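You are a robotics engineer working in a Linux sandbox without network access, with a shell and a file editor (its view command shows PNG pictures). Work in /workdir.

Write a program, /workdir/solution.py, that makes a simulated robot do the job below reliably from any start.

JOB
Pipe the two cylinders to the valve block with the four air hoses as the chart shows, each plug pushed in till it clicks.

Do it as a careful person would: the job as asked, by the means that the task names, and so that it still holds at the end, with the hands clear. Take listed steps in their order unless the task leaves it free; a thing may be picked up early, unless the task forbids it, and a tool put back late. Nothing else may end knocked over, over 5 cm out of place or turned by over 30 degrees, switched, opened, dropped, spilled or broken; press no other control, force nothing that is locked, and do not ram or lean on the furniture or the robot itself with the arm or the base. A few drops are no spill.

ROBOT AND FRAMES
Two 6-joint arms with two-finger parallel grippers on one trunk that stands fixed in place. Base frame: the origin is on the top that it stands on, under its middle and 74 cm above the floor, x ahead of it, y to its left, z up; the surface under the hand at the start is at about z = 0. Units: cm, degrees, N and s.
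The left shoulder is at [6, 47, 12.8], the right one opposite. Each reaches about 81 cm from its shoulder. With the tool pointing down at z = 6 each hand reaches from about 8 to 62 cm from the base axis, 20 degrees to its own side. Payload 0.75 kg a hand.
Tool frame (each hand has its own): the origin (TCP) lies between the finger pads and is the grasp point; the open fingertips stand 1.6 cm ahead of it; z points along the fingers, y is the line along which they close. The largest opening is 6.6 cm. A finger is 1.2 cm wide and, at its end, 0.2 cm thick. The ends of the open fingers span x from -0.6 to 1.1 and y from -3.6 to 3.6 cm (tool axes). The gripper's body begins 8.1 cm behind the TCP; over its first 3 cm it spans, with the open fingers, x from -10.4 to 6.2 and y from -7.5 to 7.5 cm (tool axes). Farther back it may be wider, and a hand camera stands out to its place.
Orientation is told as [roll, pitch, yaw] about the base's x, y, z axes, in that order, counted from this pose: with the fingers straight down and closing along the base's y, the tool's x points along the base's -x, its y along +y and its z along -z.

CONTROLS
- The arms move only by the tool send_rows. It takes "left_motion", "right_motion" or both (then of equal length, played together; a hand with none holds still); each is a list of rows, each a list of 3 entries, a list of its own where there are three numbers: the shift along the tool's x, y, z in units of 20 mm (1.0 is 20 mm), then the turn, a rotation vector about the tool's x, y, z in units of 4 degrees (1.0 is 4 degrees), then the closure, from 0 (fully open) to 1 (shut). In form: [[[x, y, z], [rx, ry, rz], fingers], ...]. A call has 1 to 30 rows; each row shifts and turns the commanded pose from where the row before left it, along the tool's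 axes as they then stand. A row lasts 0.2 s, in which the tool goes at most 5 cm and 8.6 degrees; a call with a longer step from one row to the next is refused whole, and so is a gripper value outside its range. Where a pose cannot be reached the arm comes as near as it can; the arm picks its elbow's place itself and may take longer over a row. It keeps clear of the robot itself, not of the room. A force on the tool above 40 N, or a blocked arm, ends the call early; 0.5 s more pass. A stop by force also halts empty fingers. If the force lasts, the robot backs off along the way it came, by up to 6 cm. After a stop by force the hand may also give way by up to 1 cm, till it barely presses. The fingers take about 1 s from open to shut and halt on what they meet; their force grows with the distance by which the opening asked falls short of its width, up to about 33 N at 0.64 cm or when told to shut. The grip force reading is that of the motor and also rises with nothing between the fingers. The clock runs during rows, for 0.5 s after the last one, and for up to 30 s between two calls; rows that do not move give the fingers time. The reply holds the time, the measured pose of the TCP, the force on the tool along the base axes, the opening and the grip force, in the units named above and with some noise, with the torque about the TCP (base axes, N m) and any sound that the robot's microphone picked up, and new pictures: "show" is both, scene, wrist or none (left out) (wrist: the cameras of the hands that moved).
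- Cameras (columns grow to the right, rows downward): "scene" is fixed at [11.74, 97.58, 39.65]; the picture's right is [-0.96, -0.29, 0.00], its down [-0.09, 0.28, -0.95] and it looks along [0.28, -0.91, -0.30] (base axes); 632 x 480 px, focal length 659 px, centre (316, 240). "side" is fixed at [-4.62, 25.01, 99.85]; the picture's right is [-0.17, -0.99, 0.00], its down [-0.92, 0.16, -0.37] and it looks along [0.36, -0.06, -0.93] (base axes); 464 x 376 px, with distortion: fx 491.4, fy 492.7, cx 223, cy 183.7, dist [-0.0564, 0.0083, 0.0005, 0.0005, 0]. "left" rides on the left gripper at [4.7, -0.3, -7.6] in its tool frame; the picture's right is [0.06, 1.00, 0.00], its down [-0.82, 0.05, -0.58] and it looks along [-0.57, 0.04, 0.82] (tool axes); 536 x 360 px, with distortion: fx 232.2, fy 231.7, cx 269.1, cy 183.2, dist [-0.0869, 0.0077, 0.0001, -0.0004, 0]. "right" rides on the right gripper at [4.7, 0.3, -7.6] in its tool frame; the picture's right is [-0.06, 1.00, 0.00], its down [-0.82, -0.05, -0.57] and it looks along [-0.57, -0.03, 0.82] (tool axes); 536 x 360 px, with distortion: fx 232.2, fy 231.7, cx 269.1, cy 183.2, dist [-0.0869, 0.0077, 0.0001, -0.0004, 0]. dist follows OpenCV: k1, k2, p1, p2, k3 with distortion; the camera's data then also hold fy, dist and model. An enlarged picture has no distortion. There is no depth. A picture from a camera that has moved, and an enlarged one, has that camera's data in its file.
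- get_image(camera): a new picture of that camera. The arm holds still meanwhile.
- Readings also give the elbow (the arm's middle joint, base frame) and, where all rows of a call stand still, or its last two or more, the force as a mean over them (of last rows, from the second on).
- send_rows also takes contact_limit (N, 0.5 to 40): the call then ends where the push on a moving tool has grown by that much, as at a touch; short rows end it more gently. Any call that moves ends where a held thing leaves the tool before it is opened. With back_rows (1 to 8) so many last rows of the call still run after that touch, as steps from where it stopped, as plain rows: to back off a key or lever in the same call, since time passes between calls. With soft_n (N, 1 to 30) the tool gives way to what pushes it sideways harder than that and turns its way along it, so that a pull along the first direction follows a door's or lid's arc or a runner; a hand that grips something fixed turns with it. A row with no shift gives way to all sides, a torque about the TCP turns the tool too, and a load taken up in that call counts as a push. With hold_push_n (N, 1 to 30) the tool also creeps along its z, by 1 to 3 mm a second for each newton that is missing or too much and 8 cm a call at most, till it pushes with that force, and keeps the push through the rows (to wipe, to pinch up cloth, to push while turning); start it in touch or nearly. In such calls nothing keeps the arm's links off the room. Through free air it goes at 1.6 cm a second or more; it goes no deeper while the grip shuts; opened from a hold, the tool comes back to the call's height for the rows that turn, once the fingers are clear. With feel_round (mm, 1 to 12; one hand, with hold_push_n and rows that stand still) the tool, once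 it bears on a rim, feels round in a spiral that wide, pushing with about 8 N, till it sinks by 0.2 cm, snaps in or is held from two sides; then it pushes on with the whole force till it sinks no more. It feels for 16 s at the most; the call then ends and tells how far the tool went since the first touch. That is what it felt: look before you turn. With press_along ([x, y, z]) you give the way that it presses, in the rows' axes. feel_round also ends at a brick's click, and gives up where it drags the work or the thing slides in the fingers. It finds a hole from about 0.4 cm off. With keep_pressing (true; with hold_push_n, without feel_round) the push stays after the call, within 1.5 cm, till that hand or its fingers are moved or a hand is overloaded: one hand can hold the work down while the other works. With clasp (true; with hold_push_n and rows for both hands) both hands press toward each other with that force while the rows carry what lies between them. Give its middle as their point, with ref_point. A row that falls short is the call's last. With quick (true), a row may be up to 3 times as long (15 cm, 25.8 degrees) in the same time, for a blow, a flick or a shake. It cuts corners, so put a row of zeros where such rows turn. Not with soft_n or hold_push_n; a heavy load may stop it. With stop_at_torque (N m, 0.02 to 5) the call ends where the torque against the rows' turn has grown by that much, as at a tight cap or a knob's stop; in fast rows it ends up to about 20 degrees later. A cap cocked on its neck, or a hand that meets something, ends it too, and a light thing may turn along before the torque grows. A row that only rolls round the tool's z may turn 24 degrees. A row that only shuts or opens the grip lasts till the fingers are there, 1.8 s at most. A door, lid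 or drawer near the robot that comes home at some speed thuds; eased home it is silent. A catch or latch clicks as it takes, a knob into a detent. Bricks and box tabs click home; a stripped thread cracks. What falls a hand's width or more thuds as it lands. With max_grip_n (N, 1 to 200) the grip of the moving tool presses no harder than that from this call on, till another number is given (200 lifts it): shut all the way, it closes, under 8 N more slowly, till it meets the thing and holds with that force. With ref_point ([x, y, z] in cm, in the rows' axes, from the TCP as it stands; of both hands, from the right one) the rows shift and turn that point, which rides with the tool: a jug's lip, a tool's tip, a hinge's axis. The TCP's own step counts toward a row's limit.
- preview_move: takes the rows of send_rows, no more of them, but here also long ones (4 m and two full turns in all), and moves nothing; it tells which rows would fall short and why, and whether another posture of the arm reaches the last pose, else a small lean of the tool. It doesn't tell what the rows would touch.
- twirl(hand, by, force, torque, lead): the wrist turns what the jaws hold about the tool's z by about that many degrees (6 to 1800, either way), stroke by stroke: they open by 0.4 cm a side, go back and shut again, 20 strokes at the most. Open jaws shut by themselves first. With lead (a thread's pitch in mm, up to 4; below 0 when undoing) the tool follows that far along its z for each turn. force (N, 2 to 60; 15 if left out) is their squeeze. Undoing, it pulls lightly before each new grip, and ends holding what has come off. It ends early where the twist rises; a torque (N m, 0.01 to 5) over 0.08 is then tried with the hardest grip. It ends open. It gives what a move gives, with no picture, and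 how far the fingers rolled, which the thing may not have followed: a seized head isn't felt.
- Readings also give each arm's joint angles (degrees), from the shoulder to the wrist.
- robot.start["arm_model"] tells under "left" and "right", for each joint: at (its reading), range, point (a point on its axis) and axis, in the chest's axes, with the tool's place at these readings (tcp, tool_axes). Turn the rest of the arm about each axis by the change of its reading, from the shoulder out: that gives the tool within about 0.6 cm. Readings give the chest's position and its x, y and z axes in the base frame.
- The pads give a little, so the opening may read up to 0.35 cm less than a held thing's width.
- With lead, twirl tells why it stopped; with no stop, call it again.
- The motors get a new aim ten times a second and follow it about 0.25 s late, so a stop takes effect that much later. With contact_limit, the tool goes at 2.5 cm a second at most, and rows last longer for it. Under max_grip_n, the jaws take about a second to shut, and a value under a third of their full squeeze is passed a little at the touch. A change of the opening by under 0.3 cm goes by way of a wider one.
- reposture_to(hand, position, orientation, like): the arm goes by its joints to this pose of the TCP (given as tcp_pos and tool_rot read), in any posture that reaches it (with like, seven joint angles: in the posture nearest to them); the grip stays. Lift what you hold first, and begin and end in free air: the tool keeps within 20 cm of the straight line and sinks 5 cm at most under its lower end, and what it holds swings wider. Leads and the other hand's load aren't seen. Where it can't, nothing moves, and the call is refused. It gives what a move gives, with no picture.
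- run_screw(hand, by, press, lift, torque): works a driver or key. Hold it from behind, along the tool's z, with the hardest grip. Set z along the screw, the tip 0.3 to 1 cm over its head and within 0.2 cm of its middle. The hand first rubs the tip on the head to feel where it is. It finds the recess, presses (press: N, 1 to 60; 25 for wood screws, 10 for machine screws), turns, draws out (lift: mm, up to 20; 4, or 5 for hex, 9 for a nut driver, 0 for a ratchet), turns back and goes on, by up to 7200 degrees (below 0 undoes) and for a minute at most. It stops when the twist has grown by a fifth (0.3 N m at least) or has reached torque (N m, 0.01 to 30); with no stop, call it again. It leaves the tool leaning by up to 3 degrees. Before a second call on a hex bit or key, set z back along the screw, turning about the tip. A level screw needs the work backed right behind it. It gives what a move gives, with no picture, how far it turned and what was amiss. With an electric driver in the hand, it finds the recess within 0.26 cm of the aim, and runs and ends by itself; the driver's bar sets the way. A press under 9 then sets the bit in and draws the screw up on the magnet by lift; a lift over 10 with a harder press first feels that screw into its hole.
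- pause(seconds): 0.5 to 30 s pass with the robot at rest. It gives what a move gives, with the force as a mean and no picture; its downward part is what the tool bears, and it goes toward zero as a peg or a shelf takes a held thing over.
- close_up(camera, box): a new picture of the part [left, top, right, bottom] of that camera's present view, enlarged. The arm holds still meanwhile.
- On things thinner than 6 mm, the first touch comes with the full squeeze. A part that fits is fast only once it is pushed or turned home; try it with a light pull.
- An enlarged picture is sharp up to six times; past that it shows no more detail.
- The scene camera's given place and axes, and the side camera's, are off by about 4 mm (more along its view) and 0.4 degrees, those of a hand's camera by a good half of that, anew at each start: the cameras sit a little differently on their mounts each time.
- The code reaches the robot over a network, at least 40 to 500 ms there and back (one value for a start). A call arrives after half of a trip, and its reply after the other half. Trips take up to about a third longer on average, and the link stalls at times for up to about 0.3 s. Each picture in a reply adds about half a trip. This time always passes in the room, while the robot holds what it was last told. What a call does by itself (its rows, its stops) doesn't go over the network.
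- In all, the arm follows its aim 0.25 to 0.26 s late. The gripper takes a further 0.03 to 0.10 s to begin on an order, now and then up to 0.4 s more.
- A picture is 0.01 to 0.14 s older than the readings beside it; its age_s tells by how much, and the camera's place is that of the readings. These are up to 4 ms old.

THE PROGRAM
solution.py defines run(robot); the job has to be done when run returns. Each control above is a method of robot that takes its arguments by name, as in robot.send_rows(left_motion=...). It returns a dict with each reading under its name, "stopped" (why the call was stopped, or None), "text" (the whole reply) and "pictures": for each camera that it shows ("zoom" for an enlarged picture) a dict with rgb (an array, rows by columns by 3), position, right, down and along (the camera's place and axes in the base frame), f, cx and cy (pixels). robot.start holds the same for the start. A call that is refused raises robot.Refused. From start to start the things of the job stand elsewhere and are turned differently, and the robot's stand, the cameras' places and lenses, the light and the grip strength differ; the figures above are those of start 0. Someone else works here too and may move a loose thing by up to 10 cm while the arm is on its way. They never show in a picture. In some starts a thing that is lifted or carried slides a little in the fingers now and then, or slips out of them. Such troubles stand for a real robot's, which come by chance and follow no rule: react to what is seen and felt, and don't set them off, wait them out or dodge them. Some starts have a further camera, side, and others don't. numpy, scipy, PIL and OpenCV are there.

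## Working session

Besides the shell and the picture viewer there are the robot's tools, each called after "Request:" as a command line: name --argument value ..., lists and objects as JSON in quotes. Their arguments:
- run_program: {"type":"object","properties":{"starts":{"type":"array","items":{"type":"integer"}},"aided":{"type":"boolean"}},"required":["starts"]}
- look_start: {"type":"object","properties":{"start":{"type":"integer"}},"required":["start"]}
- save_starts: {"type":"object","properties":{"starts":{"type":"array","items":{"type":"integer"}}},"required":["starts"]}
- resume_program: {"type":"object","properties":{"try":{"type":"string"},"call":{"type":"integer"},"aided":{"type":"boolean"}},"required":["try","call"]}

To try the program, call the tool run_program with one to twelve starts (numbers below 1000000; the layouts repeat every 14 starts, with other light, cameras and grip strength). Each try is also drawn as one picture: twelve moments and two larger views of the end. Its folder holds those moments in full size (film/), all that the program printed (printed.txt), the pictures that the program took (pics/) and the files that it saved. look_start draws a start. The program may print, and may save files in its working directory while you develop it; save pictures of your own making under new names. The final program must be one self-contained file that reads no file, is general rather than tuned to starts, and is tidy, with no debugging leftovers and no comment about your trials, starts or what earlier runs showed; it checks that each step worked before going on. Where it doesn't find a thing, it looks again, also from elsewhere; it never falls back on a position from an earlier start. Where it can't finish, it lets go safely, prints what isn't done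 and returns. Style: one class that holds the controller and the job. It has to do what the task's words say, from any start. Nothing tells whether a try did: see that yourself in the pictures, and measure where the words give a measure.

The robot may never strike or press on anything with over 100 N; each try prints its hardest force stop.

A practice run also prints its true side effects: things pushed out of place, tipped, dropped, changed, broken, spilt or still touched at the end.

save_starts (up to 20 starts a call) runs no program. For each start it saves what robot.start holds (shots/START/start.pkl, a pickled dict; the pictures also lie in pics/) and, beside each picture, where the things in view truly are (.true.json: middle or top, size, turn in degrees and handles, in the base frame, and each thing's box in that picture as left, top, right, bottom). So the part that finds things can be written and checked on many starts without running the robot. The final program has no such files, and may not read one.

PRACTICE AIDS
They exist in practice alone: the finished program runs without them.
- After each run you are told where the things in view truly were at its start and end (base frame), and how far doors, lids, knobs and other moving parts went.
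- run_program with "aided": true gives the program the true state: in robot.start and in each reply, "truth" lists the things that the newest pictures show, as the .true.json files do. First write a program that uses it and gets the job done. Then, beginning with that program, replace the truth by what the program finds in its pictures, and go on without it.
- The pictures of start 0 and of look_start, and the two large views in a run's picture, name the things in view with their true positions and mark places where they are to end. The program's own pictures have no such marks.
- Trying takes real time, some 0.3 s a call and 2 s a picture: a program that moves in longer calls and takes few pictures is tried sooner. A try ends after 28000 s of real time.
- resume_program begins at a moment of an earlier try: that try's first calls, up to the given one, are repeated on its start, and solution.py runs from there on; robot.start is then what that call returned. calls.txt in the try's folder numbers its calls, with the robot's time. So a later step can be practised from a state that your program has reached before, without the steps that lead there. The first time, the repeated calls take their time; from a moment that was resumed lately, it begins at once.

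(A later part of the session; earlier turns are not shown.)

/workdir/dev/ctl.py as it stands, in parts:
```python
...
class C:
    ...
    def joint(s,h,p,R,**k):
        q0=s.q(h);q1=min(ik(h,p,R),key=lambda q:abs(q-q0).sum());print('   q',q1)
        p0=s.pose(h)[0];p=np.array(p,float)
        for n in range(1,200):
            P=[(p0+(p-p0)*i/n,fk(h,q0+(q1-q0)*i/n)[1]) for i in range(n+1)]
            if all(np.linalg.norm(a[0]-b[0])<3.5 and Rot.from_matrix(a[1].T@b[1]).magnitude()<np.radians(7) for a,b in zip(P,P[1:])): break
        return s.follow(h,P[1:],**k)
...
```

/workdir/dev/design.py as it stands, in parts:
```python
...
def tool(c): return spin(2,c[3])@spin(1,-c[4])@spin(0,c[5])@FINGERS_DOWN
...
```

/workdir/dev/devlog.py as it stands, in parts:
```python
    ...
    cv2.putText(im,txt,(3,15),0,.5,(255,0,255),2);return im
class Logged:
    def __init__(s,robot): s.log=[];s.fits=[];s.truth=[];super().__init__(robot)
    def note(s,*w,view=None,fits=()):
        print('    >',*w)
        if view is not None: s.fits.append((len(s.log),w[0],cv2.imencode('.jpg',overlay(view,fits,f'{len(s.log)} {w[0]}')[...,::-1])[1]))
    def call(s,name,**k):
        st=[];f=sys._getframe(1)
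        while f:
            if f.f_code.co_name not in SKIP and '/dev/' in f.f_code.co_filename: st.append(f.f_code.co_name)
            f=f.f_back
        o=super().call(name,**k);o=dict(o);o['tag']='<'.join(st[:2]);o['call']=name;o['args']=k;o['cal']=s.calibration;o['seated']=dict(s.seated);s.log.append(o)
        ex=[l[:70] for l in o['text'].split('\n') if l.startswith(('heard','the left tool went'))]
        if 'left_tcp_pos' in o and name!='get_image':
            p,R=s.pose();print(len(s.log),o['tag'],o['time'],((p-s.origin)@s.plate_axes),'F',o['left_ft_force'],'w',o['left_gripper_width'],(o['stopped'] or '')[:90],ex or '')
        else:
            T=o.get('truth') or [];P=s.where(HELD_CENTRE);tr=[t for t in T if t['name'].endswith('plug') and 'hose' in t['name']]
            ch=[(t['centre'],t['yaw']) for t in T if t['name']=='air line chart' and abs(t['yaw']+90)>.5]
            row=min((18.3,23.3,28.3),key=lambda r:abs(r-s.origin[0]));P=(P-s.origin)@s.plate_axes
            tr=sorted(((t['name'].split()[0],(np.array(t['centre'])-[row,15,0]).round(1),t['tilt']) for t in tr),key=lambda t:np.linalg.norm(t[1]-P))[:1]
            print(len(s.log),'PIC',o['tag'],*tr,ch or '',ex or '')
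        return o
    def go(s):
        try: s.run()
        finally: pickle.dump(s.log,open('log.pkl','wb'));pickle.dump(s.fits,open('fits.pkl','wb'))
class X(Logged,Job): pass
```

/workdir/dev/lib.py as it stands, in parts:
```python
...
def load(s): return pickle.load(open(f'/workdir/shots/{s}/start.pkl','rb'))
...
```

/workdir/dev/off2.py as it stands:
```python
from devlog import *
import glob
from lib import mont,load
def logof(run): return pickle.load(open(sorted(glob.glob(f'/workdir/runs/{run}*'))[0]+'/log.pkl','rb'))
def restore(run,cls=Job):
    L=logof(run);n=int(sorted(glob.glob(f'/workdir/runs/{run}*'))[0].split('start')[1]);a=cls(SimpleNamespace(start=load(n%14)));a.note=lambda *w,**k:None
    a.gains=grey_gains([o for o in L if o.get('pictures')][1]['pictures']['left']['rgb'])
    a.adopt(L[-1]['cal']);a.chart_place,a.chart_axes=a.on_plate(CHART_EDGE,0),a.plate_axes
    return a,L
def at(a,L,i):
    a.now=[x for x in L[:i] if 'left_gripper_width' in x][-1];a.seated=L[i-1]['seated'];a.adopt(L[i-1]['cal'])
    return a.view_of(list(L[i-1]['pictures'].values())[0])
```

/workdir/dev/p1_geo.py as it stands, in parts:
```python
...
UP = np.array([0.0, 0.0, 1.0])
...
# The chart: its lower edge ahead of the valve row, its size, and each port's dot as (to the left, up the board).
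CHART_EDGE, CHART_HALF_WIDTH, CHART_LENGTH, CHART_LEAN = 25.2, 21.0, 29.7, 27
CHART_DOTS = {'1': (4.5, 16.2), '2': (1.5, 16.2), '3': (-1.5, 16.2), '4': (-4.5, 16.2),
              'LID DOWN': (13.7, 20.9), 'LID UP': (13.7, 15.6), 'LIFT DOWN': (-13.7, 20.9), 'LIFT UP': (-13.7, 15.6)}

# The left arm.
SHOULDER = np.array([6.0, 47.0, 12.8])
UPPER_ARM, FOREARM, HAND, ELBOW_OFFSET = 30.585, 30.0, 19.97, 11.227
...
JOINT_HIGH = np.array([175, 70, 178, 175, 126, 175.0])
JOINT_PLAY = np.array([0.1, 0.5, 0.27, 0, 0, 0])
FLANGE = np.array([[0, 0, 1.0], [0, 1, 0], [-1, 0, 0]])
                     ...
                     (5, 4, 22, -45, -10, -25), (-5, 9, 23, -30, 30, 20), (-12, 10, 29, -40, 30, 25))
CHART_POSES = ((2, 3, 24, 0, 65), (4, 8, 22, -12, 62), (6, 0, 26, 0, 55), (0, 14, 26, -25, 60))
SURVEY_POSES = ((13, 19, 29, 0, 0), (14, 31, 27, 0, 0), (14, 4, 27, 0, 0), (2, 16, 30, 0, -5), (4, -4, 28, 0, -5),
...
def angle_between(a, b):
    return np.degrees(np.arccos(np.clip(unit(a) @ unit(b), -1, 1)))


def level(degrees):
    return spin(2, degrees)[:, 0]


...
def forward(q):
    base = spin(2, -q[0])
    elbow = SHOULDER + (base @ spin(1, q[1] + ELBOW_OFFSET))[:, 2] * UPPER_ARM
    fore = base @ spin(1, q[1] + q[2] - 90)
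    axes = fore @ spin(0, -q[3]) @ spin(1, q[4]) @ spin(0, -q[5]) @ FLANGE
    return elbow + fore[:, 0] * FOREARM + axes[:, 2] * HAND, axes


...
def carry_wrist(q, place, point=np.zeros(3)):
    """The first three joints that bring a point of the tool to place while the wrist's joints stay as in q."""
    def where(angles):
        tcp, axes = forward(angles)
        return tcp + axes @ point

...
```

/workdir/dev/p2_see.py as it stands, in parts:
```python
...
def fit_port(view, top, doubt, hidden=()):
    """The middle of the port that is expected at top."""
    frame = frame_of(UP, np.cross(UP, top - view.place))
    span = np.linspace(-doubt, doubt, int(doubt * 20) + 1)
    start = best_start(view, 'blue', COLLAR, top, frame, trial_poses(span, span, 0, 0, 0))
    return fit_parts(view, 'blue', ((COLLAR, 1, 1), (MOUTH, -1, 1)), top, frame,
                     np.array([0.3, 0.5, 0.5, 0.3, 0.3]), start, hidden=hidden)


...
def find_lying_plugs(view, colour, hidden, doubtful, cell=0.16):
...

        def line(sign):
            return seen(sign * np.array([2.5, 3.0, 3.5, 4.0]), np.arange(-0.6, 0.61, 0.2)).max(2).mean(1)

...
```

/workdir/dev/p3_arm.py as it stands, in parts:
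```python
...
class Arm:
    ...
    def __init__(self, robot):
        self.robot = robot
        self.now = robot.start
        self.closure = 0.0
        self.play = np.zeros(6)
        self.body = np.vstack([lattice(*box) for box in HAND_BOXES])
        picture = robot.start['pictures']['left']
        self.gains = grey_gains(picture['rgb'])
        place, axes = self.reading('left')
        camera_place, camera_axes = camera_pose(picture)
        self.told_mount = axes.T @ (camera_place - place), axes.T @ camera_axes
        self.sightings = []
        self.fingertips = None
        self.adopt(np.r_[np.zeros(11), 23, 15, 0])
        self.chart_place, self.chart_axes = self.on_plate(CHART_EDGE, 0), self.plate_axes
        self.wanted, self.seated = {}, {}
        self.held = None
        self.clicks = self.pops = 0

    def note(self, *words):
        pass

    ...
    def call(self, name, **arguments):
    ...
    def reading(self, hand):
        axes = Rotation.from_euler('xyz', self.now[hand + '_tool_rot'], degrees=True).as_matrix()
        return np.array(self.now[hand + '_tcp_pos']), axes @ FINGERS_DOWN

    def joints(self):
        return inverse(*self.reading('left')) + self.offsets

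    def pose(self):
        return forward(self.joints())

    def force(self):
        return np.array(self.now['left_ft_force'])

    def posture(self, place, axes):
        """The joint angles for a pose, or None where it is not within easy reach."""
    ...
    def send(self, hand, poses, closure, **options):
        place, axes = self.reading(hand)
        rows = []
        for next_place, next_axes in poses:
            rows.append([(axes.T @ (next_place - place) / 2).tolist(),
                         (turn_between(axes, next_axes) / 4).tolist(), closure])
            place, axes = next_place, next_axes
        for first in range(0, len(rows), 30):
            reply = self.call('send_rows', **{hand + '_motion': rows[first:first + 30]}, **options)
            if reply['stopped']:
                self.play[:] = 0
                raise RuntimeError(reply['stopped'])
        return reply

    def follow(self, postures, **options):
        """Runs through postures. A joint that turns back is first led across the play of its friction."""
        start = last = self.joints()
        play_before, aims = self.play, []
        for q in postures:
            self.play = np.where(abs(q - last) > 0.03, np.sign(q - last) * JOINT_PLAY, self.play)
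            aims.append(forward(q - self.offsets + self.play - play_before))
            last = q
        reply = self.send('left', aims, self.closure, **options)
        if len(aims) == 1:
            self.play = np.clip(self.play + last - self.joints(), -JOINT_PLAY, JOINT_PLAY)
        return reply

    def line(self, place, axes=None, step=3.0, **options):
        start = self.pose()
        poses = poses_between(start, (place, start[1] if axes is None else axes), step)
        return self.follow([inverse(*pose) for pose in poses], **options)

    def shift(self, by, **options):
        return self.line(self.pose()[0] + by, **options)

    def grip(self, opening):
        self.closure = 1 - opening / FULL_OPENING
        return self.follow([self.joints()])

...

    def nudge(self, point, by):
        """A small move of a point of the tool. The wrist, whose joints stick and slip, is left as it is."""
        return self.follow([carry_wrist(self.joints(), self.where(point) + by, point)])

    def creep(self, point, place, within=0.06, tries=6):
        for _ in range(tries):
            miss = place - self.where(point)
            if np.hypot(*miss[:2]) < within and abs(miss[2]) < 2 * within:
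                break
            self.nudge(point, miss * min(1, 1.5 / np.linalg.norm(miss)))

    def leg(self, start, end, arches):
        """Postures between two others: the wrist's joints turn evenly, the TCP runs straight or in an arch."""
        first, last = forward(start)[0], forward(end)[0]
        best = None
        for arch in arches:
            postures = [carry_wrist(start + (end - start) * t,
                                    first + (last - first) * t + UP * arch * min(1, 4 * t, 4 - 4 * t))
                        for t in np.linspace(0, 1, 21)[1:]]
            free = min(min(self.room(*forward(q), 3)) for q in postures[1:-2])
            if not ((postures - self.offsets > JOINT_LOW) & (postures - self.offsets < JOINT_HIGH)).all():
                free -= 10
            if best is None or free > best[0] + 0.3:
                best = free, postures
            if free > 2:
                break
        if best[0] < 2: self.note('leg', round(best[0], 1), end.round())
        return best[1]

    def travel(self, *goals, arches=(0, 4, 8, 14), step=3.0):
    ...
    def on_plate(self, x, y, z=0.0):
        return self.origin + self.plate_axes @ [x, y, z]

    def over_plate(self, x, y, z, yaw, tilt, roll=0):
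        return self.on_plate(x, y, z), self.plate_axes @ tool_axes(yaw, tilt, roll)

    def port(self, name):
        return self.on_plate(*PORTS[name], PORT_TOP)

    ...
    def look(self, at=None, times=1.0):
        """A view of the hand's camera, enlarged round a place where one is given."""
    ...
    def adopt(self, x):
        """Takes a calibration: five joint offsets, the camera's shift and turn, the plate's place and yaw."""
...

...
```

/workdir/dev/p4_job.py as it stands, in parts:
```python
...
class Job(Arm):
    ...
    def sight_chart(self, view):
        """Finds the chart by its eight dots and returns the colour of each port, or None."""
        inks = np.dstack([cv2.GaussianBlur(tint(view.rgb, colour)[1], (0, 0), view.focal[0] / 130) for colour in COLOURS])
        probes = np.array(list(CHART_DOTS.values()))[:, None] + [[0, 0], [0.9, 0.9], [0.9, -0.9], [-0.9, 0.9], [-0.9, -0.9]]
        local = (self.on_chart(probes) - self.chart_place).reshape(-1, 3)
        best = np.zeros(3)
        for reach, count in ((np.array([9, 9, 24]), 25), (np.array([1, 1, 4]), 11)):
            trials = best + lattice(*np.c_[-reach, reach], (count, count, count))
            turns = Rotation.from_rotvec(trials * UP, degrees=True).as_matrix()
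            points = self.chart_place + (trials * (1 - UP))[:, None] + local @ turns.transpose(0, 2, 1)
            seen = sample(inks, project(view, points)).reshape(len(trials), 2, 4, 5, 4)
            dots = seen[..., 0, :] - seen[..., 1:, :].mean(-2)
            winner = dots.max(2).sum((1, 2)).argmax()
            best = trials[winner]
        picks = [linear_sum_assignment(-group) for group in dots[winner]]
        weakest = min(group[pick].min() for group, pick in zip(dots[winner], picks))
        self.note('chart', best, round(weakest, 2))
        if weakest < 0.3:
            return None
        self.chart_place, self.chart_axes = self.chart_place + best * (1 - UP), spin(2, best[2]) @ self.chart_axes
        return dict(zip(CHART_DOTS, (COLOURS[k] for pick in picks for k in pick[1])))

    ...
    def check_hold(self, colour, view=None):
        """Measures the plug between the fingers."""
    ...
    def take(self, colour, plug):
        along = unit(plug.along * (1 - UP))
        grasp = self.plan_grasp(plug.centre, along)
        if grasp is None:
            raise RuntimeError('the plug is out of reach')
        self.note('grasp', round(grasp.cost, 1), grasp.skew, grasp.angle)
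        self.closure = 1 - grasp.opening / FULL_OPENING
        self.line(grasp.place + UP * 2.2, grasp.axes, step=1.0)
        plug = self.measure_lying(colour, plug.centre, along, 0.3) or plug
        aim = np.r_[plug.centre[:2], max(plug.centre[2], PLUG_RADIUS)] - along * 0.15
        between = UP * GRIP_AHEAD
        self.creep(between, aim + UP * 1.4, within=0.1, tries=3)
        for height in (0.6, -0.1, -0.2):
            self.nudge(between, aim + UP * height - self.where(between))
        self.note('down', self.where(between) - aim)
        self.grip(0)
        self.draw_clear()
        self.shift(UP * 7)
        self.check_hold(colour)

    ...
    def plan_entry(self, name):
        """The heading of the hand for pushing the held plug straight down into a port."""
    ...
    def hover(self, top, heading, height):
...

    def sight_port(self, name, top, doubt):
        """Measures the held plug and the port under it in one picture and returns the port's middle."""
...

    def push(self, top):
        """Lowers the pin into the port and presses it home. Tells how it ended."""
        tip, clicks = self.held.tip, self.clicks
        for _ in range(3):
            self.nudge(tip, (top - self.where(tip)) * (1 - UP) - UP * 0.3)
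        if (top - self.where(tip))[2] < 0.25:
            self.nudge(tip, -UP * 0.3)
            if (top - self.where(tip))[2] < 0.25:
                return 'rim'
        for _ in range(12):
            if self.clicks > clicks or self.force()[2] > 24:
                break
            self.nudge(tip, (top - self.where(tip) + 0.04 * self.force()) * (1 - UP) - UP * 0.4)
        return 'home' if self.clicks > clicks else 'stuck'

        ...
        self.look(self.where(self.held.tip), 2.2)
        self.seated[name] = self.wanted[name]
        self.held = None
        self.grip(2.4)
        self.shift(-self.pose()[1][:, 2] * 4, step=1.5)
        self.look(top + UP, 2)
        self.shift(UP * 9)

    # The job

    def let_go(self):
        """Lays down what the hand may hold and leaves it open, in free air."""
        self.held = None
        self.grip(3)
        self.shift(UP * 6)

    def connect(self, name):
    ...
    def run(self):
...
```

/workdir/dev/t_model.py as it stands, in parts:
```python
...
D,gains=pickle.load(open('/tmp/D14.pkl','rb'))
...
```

```bash
cd /workdir/dev; python - <<'E'
import re
def sub(f,a,b,n=1):
    s=open(f).read();assert a in s,(f,a);open(f,'w').write(s.replace(a,b,n))
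def cut(f,a,b,new):
    s=open(f).read();i=s.index(a);j=s.index(b,i);open(f,'w').write(s[:i]+new+s[j:])
sub('p1_geo.py','25.2, 21.0, 29.7, 27','25.2, 21.0, 30.5, 31')
cut('p1_geo.py','CHART_DOTS =','\n# The left arm',"""CHART_DOTS = {'1': (4.55, 16.25), '2': (1.55, 16.25), '3': (-1.55, 16.25), '4': (-4.55, 16.25),
              'LID DOWN': (13.8, 21), 'LID UP': (13.8, 15.5), 'LIFT DOWN': (-13.8, 21), 'LIFT UP': (-13.8, 15.5)}
""")
sub('p1_geo.py','JOINT_PLAY = np.array([0.1, 0.5, 0.27, 0, 0, 0])','JOINT_PLAY = np.array([0.12, 0.5, 0.3, 0, 0, 0])\nJOINT_SLIGHT = np.array([0.04, 0.15, 0.07, 0, 0, 0])')
sub('p1_geo.py','CHART_POSES = ((2, 3, 24, 0, 65), (4, 8, 22, -12, 62), (6, 0, 26, 0, 55), (0, 14, 26, -25, 60))','CHART_POSES = ((2, 3, 25, 0, 70), (0, 14, 26, -25, 66), (6, 0, 27, 0, 62), (4, 8, 23, -12, 68))')
sub('p2_see.py','np.array([0.3, 0.5, 0.5, 0.3, 0.3]), start','np.array([0.1, 0.25, 0.2, 0.3, 0.3]), start')
sub('p4_job.py','weakest < 0.3','weakest < 0.35')
sub('p3_arm.py','self.play = np.zeros(6)\n','self.lag = np.zeros(6)\n')
sub('p3_arm.py','''            if reply['stopped']:
                self.play[:] = 0
                raise RuntimeError(reply['stopped'])
''','''            if reply['stopped']:
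                self.lag = np.zeros(6)
                raise RuntimeError(reply['stopped'])
''')
cut('p3_arm.py','    def follow(','    def line(','''    def follow(self, postures, **options):
        """Runs through postures. A joint that turns back is first led across the play of its friction.
        The lag is how far each joint's command lies ahead of the joint."""
        last = self.joints()
        play = before = np.clip(self.lag, -JOINT_PLAY, JOINT_PLAY)
        aims = []
        for q in postures:
            play = np.where(abs(q - last) > 0.03, np.sign(q - last) * JOINT_PLAY, play)
            aims.append(forward(q - self.offsets + play - before))
            last = q
        reply = self.send('left', aims, self.closure, **options)
        self.lag = self.lag + play - before + last - self.joints() if len(aims) == 1 else play
        return reply

    def relax(self):
        """Takes the command back to where the arm is, so that it no longer presses on anything."""
        self.send('left', [forward(self.joints() - self.offsets - self.lag)], self.closure)
        self.lag = np.zeros(6)

''')
cut('p3_arm.py','    def nudge(','    def leg(','''    def nudge(self, point, by):
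        """A small move of a point of the tool. The wrist, whose joints stick and slip, is left as it is."""
        q = self.joints()
        change = carry_wrist(q, self.where(point) + by, point) - q
        return self.follow([q + change * (abs(change) > JOINT_SLIGHT)])

    def dip(self, point):
        """How a point of the tool moves, and the shoulder turns, for 1 cm that the shoulder alone lowers it."""
        change = np.eye(6)[1] / 10
        place, axes = forward(self.joints() + change)
        way = place + axes @ point - self.where(point)
        return way / -way[2], change / -way[2]

    def creep(self, point, target, height, within=0.06, tries=6):
        """Brings a point of the tool to a height from which the shoulder alone lowers it on to the target."""
        for _ in range(tries):
            way = self.dip(point)[0]
            miss = target - way * height - self.where(point)
            if np.linalg.norm(miss + way * miss[2]) < within and abs(miss[2]) < 0.1 + within:
                break
            self.nudge(point, miss * min(1, 1.5 / np.linalg.norm(miss)))

''')
sub('p4_job.py','self.creep(between, aim + UP * 1.4, within=0.1, tries=3)','self.creep(between, aim + UP * 1.0, 0.4, within=0.15, tries=2)')
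cut('p4_job.py','    def push(','    # The job','''    def enter(self, top):
        """Lowers the pin into the port, feeling round for it if need be. Tells whether it is in."""
        tip = self.held.tip
        for more in (0, 0.2, 0.2):
            sunk = (top - self.where(tip))[2]
            if sunk < 0.3 and (not more or sunk < -0.05 or self.force()[2] < 3):
                self.follow([self.joints() + self.dip(tip)[1] * (more or 0.45 - sunk)])
                self.note('sunk', self.where(tip) - top)
        if (top - self.where(tip))[2] < 0.3:
            self.call('send_rows', left_motion=[[[0, 0, 0], [0, 0, 0], 1]] * 5, hold_push_n=7, feel_round=3,
                      press_along=(self.reading('left')[1].T @ -UP).tolist())
            self.lag = np.zeros(6)
            self.note('FELT', self.where(tip) - top)
        miss = self.where(tip) - top
        return miss[2] < -0.3 and np.hypot(*miss[:2]) < 0.6

    def press(self, top, clicks):
        """Presses the plug down till it clicks."""
        tip = self.held.tip
        for _ in range(12):
            miss = top - self.where(tip)
            if self.clicks > clicks or self.force()[2] > 24 or miss[2] > 1.6:
                break
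            self.nudge(tip, (miss + 0.04 * self.force()) * (1 - UP) - UP * 0.4)

    def insert(self, name, via):
        heading = self.plan_entry(name)
        top = self.port(name)
        place, axes = self.hover(top, heading, 9)
        self.travel(*via, (place - level(heading) * 2, axes))
        self.check_hold(self.wanted[name])
        heading = self.plan_entry(name)
        self.line(*self.hover(top, heading, 1.8), step=2.0)
        clicks = self.clicks
        for _ in range(3):
            top = self.sight_port(name, top, 0.6)
            if angle_between(self.pose()[1] @ self.held.along, -UP) > 3:
                self.line(*self.hover(top, self.plan_entry(name), 1.2), step=1.0)
            self.creep(self.held.tip, top, 0.7, within=0.2, tries=3)
            top = self.sight_port(name, top, 0.3)
            self.creep(self.held.tip, top, 0.35)
            self.note('aim', self.where(self.held.tip) - top)
            if self.enter(top):
                self.press(top, clicks)
            self.note('RESULT', name, self.clicks > clicks, self.where(self.held.tip) - top, self.lag)
            self.relax()
            if self.clicks > clicks:
                break
            self.sight_port(name, top, 0.3)
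            for _ in range(3):
                self.nudge(self.held.tip, UP * np.clip((top - self.where(self.held.tip))[2] + 1.4, 0, 1.2))
        else:
            raise RuntimeError(f'the plug did not click into {name}')
        self.look(self.where(self.held.tip), 2.2)
        self.seated[name] = self.wanted[name]
        self.held = None
        self.grip(2.4)
        self.shift(-self.pose()[1][:, 2] * 4, step=1.5)
        self.look(top + UP, 2)
        self.shift(UP * 9)

''')
sub('devlog.py',"        print('    >',*w)\n","        print('    >',*w)\n        if w[0]=='TROUBLE':\n            s.troubles=getattr(s,'troubles',0)+1\n            if s.troubles>=s.MAXT: raise KeyboardInterrupt\n")
sub('devlog.py',"class Logged:\n","class Logged:\n    MAXT=3\n")
sub('devlog.py',"        try: s.run()\n","        try: s.run()\n        except KeyboardInterrupt: print('ABORT')\n")
sub('devlog.py',"o['seated']=dict(s.seated);","o['seated']=dict(s.seated);o['chart']=(s.chart_place,s.chart_axes);")
E
cat > /tmp/a.py <<'E'
import sys;sys.path.insert(0,'/workdir/dev')
from off2 import *
import time
a=Job(SimpleNamespace(start=load(7)));D,g=pickle.load(open('/tmp/D14.pkl','rb'));a.adopt(D[0]['cal'])
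a.note=lambda *w,**k:print(*w)
for v in pickle.load(open('/tmp/V.pkl','rb')):
    a.chart_place,a.chart_axes=a.on_plate(CHART_EDGE,0),a.plate_axes;t=time.time();print(a.sight_chart(v),time.time()-t)
for row in (18.3,23.3,28.3):
    a.adopt(np.r_[np.zeros(11),row,15,0]);print([a.posture(*a.over_plate(*s)) is not None for s in CHART_POSES])
E
python /tmp/a.py; cat fake.py; python t_model.py | cut -c1-170
```

```text
chart [ 0.  -1.1 -0.4] 0.82
{'1': 'blue', '2': 'yellow', '3': 'red', '4': 'black', 'LID DOWN': 'blue', 'LID UP': 'red', 'LIFT DOWN': 'black', 'LIFT UP': 'yellow'} 0.33562397956848145
chart [ 0.   -1.15  0.4 ] 0.63
{'1': 'blue', '2': 'yellow', '3': 'red', '4': 'black', 'LID DOWN': 'blue', 'LID UP': 'red', 'LIFT DOWN': 'black', 'LIFT UP': 'yellow'} 0.32952165603637695
chart [ 0.   -1.15  0.4 ] 0.69
{'1': 'blue', '2': 'yellow', '3': 'red', '4': 'black', 'LID DOWN': 'blue', 'LID UP': 'red', 'LIFT DOWN': 'black', 'LIFT UP': 'yellow'} 0.30520176887512207
chart [ 0.   -0.95 -0.4 ] 0.59
{'1': 'blue', '2': 'yellow', '3': 'red', '4': 'black', 'LID DOWN': 'blue', 'LID UP': 'red', 'LIFT DOWN': 'black', 'LIFT UP': 'yellow'} 0.3350210189819336
[True, False, True, True]
[True, False, True, True]
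[True, False, True, True]
# kinematic stand-in for the robot: catches programming errors before a real try
import sys,time;sys.path.insert(0,'/workdir/dev')
from arm import *
import lib,ctl,json,glob
class Fake:
    class Refused(Exception): pass
    def __init__(s,n):
        s.start=lib.load(n);s.o=dict(s.start);T=[]
        for f in glob.glob(f'/workdir/shots/{n}/pics/*.true.json'):
            j=json.load(open(f)); T+=j if isinstance(j,list) else j['things']
        s.start['truth']=s.o['truth']=T;s.o['stopped']=None;s.o['text']='heard: snap'
    def send_rows(s,**k):
        o=s.o=dict(s.o);o['pictures']={}
        for h in('left','right'):
            p=np.array(o[h+'_tcp_pos']);R=lib.rmat(o[h+'_tool_rot']);q=np.array(o[h+'_joint angles'])[[0,1,3,4,5,6]]
            for d,r,g in k.get(h+'_motion',[]):
                assert np.linalg.norm(d)<=2.5 and np.linalg.norm(r)<=2.15,(d,r)
                p=p+R@d*2;R=R@turn(r,4);o['time']=round(o['time']+.2,1);o[h+'_gripper_width']=1.18 if g==1 else round(6.6*(1-g),2)
                Q=ctl.ik(h,p,R)
                if not Q: print('UNREACHABLE',p);continue
                q2=min(Q,key=lambda x:abs(x-q).sum())
                if abs(q2-q).max()>25: print('JUMP',q,q2)
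                q=q2
            o[h+'_tcp_pos']=p.round(2).tolist();o[h+'_tool_rot']=lib.rpy(R).round(2).tolist();o[h+'_joint angles']=np.insert(q,2,0).tolist()
        return o
    def get_image(s,camera): return dict(s.o,pictures=s.start['pictures'])
    def close_up(s,camera,box): return dict(s.o,pictures={'zoom':s.start['pictures']['left']})
if __name__=='__main__':
    import aid2
    class B(aid2.A):
        def near(s,col,P): return super().near(col,P) if s.closure<1 else (s.pose()[0]+s.pose()[1][:,2]*1.2,-UP)
    for n in map(int,sys.argv[1:]):
        t=time.time();B(Fake(n)).run();print('cpu',time.time()-t)
('black', 'LIFT DOWN') 6.5 6 [ 0.01 -0.01 -0.05 -0.85  0.08  0.09 -0.03] [0.08 0.03 0.02 4.43 0.02 0.01 0.01] [0.44 0.76]
('black', 'LIFT DOWN') 7.1 10 [ 0.03 -0.01  0.02 -0.99  0.09  0.08 -0.05] [0.03 0.03 0.04 1.06 0.03 0.03 0.03] [0.45 1.  ]
('black', 'LIFT DOWN') 7.8 6 [ 0.05  0.01 -0.01 -1.4   0.11  0.09 -0.03] [0.1  0.02 0.04 6.48 0.06 0.03 0.01] [0.42 0.94]
('blue', '1') 6.5 7 [ 0.06 -0.02 -0.01 -0.93  0.1  -0.    0.04] [0.07 0.03 0.03 1.   0.03 0.02 0.01] [0.75 0.76]
('blue', '1') 7.1 13 [-0.01  0.01 -0.01 -0.68  0.14  0.    0.02] [0.11 0.03 0.02 0.92 0.08 0.04 0.02] [0.75 0.97]
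('blue', '1') 7.8 11 [ 0.02  0.02 -0.   -0.69  0.15  0.    0.02] [0.04 0.03 0.03 1.19 0.04 0.03 0.02] [0.71 0.98]
('blue', 'LID DOWN') 7.1 16 [-0.02  0.05 -0.03  0.1  -0.03  0.09 -0.02] [0.03 0.03 0.03 0.74 0.02 0.01 0.01] [0.55 0.93]
('blue', 'LID DOWN') 7.8 8 [ 0.01  0.05 -0.03 -0.43 -0.    0.09 -0.03] [0.04 0.03 0.04 1.67 0.02 0.02 0.02] [0.52 0.93]
('red', '3') 6.5 8 [-0.02 -0.    0.03 -1.25  0.13  0.03  0.01] [0.11 0.03 0.02 2.08 0.04 0.04 0.03] [0.63 0.77]
('red', '3') 7.1 8 [-0.04 -0.01  0.03 -1.22  0.14  0.03 -0.  ] [0.15 0.02 0.02 1.22 0.09 0.04 0.04] [0.61 0.89]
('red', '3') 7.8 7 [-0.02  0.   -0.02 -0.5   0.16 -0.    0.  ] [0.09 0.04 0.03 7.01 0.03 0.03 0.02] [0.58 0.95]
('red', 'LID UP') 6.5 3 [ 0.01  0.05  0.   -0.8   0.01  0.09  0.01] [0.06 0.02 0.08 0.82 0.07 0.02 0.02] [0.54 0.96]
('red', 'LID UP') 7.1 20 [-0.01  0.05 -0.    0.56 -0.05  0.1   0.01] [0.07 0.03 0.04 1.6  0.06 0.03 0.02] [0.57 0.96]
('red', 'LID UP') 7.8 13 [-0.05  0.06 -0.    0.47 -0.02  0.11  0.03] [0.04 0.03 0.04 1.63 0.04 0.02 0.01] [0.56 0.96]
('yellow', '2') 6.5 10 [ 0.13 -0.01  0.04 -1.82  0.07 -0.    0.04] [0.16 0.02 0.12 3.07 0.08 0.03 0.02] [0.8  0.57]
('yellow', '2') 7.1 10 [ 0.01 -0.01  0.01 -1.23  0.1  -0.02  0.01] [0.19 0.05 0.05 0.93 0.15 0.04 0.05] [0.73 0.71]
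('yellow', '2') 7.8 12 [ 0.02 -0.02 -0.01 -1.51  0.13  0.    0.03] [0.07 0.04 0.04 1.68 0.07 0.02 0.02] [0.72 0.9 ]
('yellow', 'LIFT UP') 6.5 11 [-0.02  0.03 -0.03 -0.14  0.12  0.05  0.  ] [0.02 0.03 0.01 0.33 0.01 0.01 0.01] [0.78 0.87]
('yellow', 'LIFT UP') 7.1 18 [-0.03  0.   -0.01 -0.02  0.13  0.07  0.  ] [0.03 0.03 0.03 0.32 0.01 0.01 0.01] [0.75 1.  ]
('yellow', 'LIFT UP') 7.8 6 [-0.01 -0.01  0.01 -0.11  0.15  0.07  0.01] [0.03 0.02 0.04 0.26 0.01 0.01 0.01] [0.78 0.99]
```

```bash
cd /workdir/dev; sed -i 's/(0, 14, 26, -25, 66)/(0, 14, 26, -25, 60)/' p1_geo.py; python -c "import devlog"
```

```text
(no output)
```

Request:
run_program --starts '[7]' --aided true

```text
start 7: the program ran to its end; ended at 373 s after 227 calls; force stops 0; side effects: none; picture: runs/015_start7/film.png
truly, at the start (base frame, cm): blue air hose middle [48.4, 15.0, 0.3]; blue hose plug middle [48.5, 36.0, 0.6], turned -180.0 degrees; blue hose plug middle [48.5, -6.0, 0.6], turned 0.0 degrees; yellow air hose middle [41.0, 15.4, 0.3]; yellow hose plug middle [41.0, 36.4, 0.6], turned 0.0 degrees; yellow hose plug middle [40.8, -5.6, 0.6], turned 180.0 degrees; red air hose middle [51.8, 15.0, 0.3]; red hose plug middle [51.7, 36.0, 0.6], turned 0.0 degrees; red hose plug middle [51.7, -6.0, 0.6], turned 180.0 degrees; black air hose middle [44.9, 19.3, 0.3]; black hose plug middle [44.8, 40.3, 0.7], turned -180.0 degrees; black hose plug middle [45.1, -1.7, 0.7], turned 0.0 degrees; red fuse middle [30.8, -22.8, 1.9], turned -90.0 degrees; plug-in relay middle [36.8, -22.8, 2.0], turned -90.0 degrees; terminal plug middle [24.8, -26.0, 1.7], turned -90.0 degrees; yellow fuse middle [30.8, -27.6, 1.9], turned -90.0 degrees
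truly, at the end (base frame, cm): blue air hose middle [39.7, 28.4, 2.7]; blue hose plug middle [36.5, 29.6, 1.5], turned -19.0 degrees; blue hose plug middle [30.1, 21.3, 4.9], turned 9.0 degrees; yellow air hose middle [39.9, 2.0, 5.5]; yellow hose plug middle [27.5, -1.6, 6.0], turned -18.0 degrees; yellow hose plug middle [44.9, 17.0, 0.7], turned 7.0 degrees; red air hose middle [51.8, 15.0, 0.3]; red hose plug middle [51.8, 36.0, 0.7], turned 180.0 degrees; red hose plug middle [52.0, -6.0, 0.7], turned 1.0 degrees; black air hose middle [37.8, 3.5, 10.1]; black hose plug middle [33.9, -1.6, 5.9], turned -36.0 degrees; black hose plug middle [28.3, 9.6, 5.9], turned 96.0 degrees; power converter middle [30.8, -37.2, 1.8], turned -90.0 degrees; terminal plug middle [24.8, -34.0, 1.7], turned -90.0 degrees; logic card middle [30.8, -32.4, 2.3], turned -90.0 degrees; plug-in relay middle [36.8, -37.2, 2.0], turned -90.0 degrees
19.72 27.81 25.7 ] F [-4.9, 0.8, -2.3] w 6.59  
209 PIC fetch<connect ('red', array([23.5, 21. ,  0.7]), 90)  
210 fetch<connect 347.5 [-5.73  4.32 29.53] F [-2.3, 3.2, -3.5] w 6.59  
211 PIC fetch<connect ('blue', array([1.8, 6.3, 4.9]), 65)  
    > plug 0.87 [3.19 6.4  0.65] -80 None
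    > plug 0.54 [16.36 19.31  0.65] 120 0.0
    > TROUBLE no loose blue plug was found within reach
212 let_go<run 349.6 [-5.7   4.21 29.55] F [-1.8, 2.4, -3.0] w 2.97  
213 let_go<run 350.7 [-5.73  4.16 35.57] F [-2.3, 3.7, -3.1] w 2.97  
214 fetch<connect 353.2 [12.9  18.72 28.86] F [-4.6, 1.5, -2.3] w 6.58  
215 PIC fetch<connect ('blue', array([ 8.2, 14.6,  1.5]), 91)  
    > plug 0.72 [ 8.16 14.4   0.65] -112 None
    > plug 0.59 [17.46 19.01  0.65] 112 0.0
    > plug 0.58 [18.41 17.09  0.65] -56 0.0
    > plug 0.57 [15.38 20.46  0.65] 0 1.2
216 fetch<connect 355.8 [14.12 31.21 27.07] F [5.2, -0.4, 2.7] w 6.58  
217 PIC fetch<connect ('red', array([23.5, 21. ,  0.7]), 90)  
    > plug 0.66 [ 8.09 14.12  0.65] -104 None
    > plug 0.59 [18.18 17.92  0.65] -48 0.0
    > plug 0.58 [16.91 19.53  0.65] 120 0.0
    > plug 0.57 [10.83 18.59  0.65] -136 1.9
218 fetch<connect 359.4 [13.88  3.46 26.5 ] F [-6.0, 4.5, -4.4] w 6.58  
219 PIC fetch<connect ('blue', array([1.8, 6.3, 4.9]), 65)  
    > plug 0.73 [ 8.07 14.85  0.65] -112 None
    > plug 0.61 [13.54 20.91  0.65] 160 1.5
    > plug 0.6 [17.67 13.7   0.65] -104 0.0
    > plug 0.58 [17.69 18.34  0.65] 104 0.0
220 fetch<connect 362.1 [ 1.98 16.06 30.17] F [3.1, -1.7, 2.2] w 6.58  
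221 PIC fetch<connect ('blue', array([1.8, 6.3, 4.9]), 65)  
    > plug 0.72 [2.23 4.81 0.65] -80 None
    > plug 0.57 [15.25 20.44  0.65] 0 1.2
    > plug 0.55 [11.4  19.65  0.65] -168 0.0
    > plug 0.5 [17.96 17.87  0.65] -32 0.8
222 fetch<connect 365.2 [ 3.87 -3.85 27.65] F [-3.9, 5.7, -4.5] w 6.58  
223 PIC fetch<connect ('black', array([ 0. , -5.4,  5.9]), 2)  
    > plug 0.86 [2.   7.74 0.65] -80 None
    > plug 0.66 [ 8.26 14.91  0.65] -112 None
    > plug 0.63 [13.09 20.82  0.65] 32 1.2
    > plug 0.57 [10.01  9.95  0.65] 16 2.8
224 fetch<connect 369.4 [19.64 27.73 25.61] F [-4.3, 0.3, -2.3] w 6.58  
225 PIC fetch<connect ('red', array([23.5, 21. ,  0.7]), 90)  
226 fetch<connect 373.0 [-5.66  4.17 29.51] F [-1.6, 3.5, -3.8] w 6.58  
227 PIC fetch<connect ('blue', array([1.8, 6.3, 4.9]), 65)  
    > plug 0.85 [3.11 6.35 0.65] -80 None
    > plug 0.52 [16.76 19.1   0.65] 120 0.0
    > TROUBLE no loose blue plug was found within reach
ABORT
```

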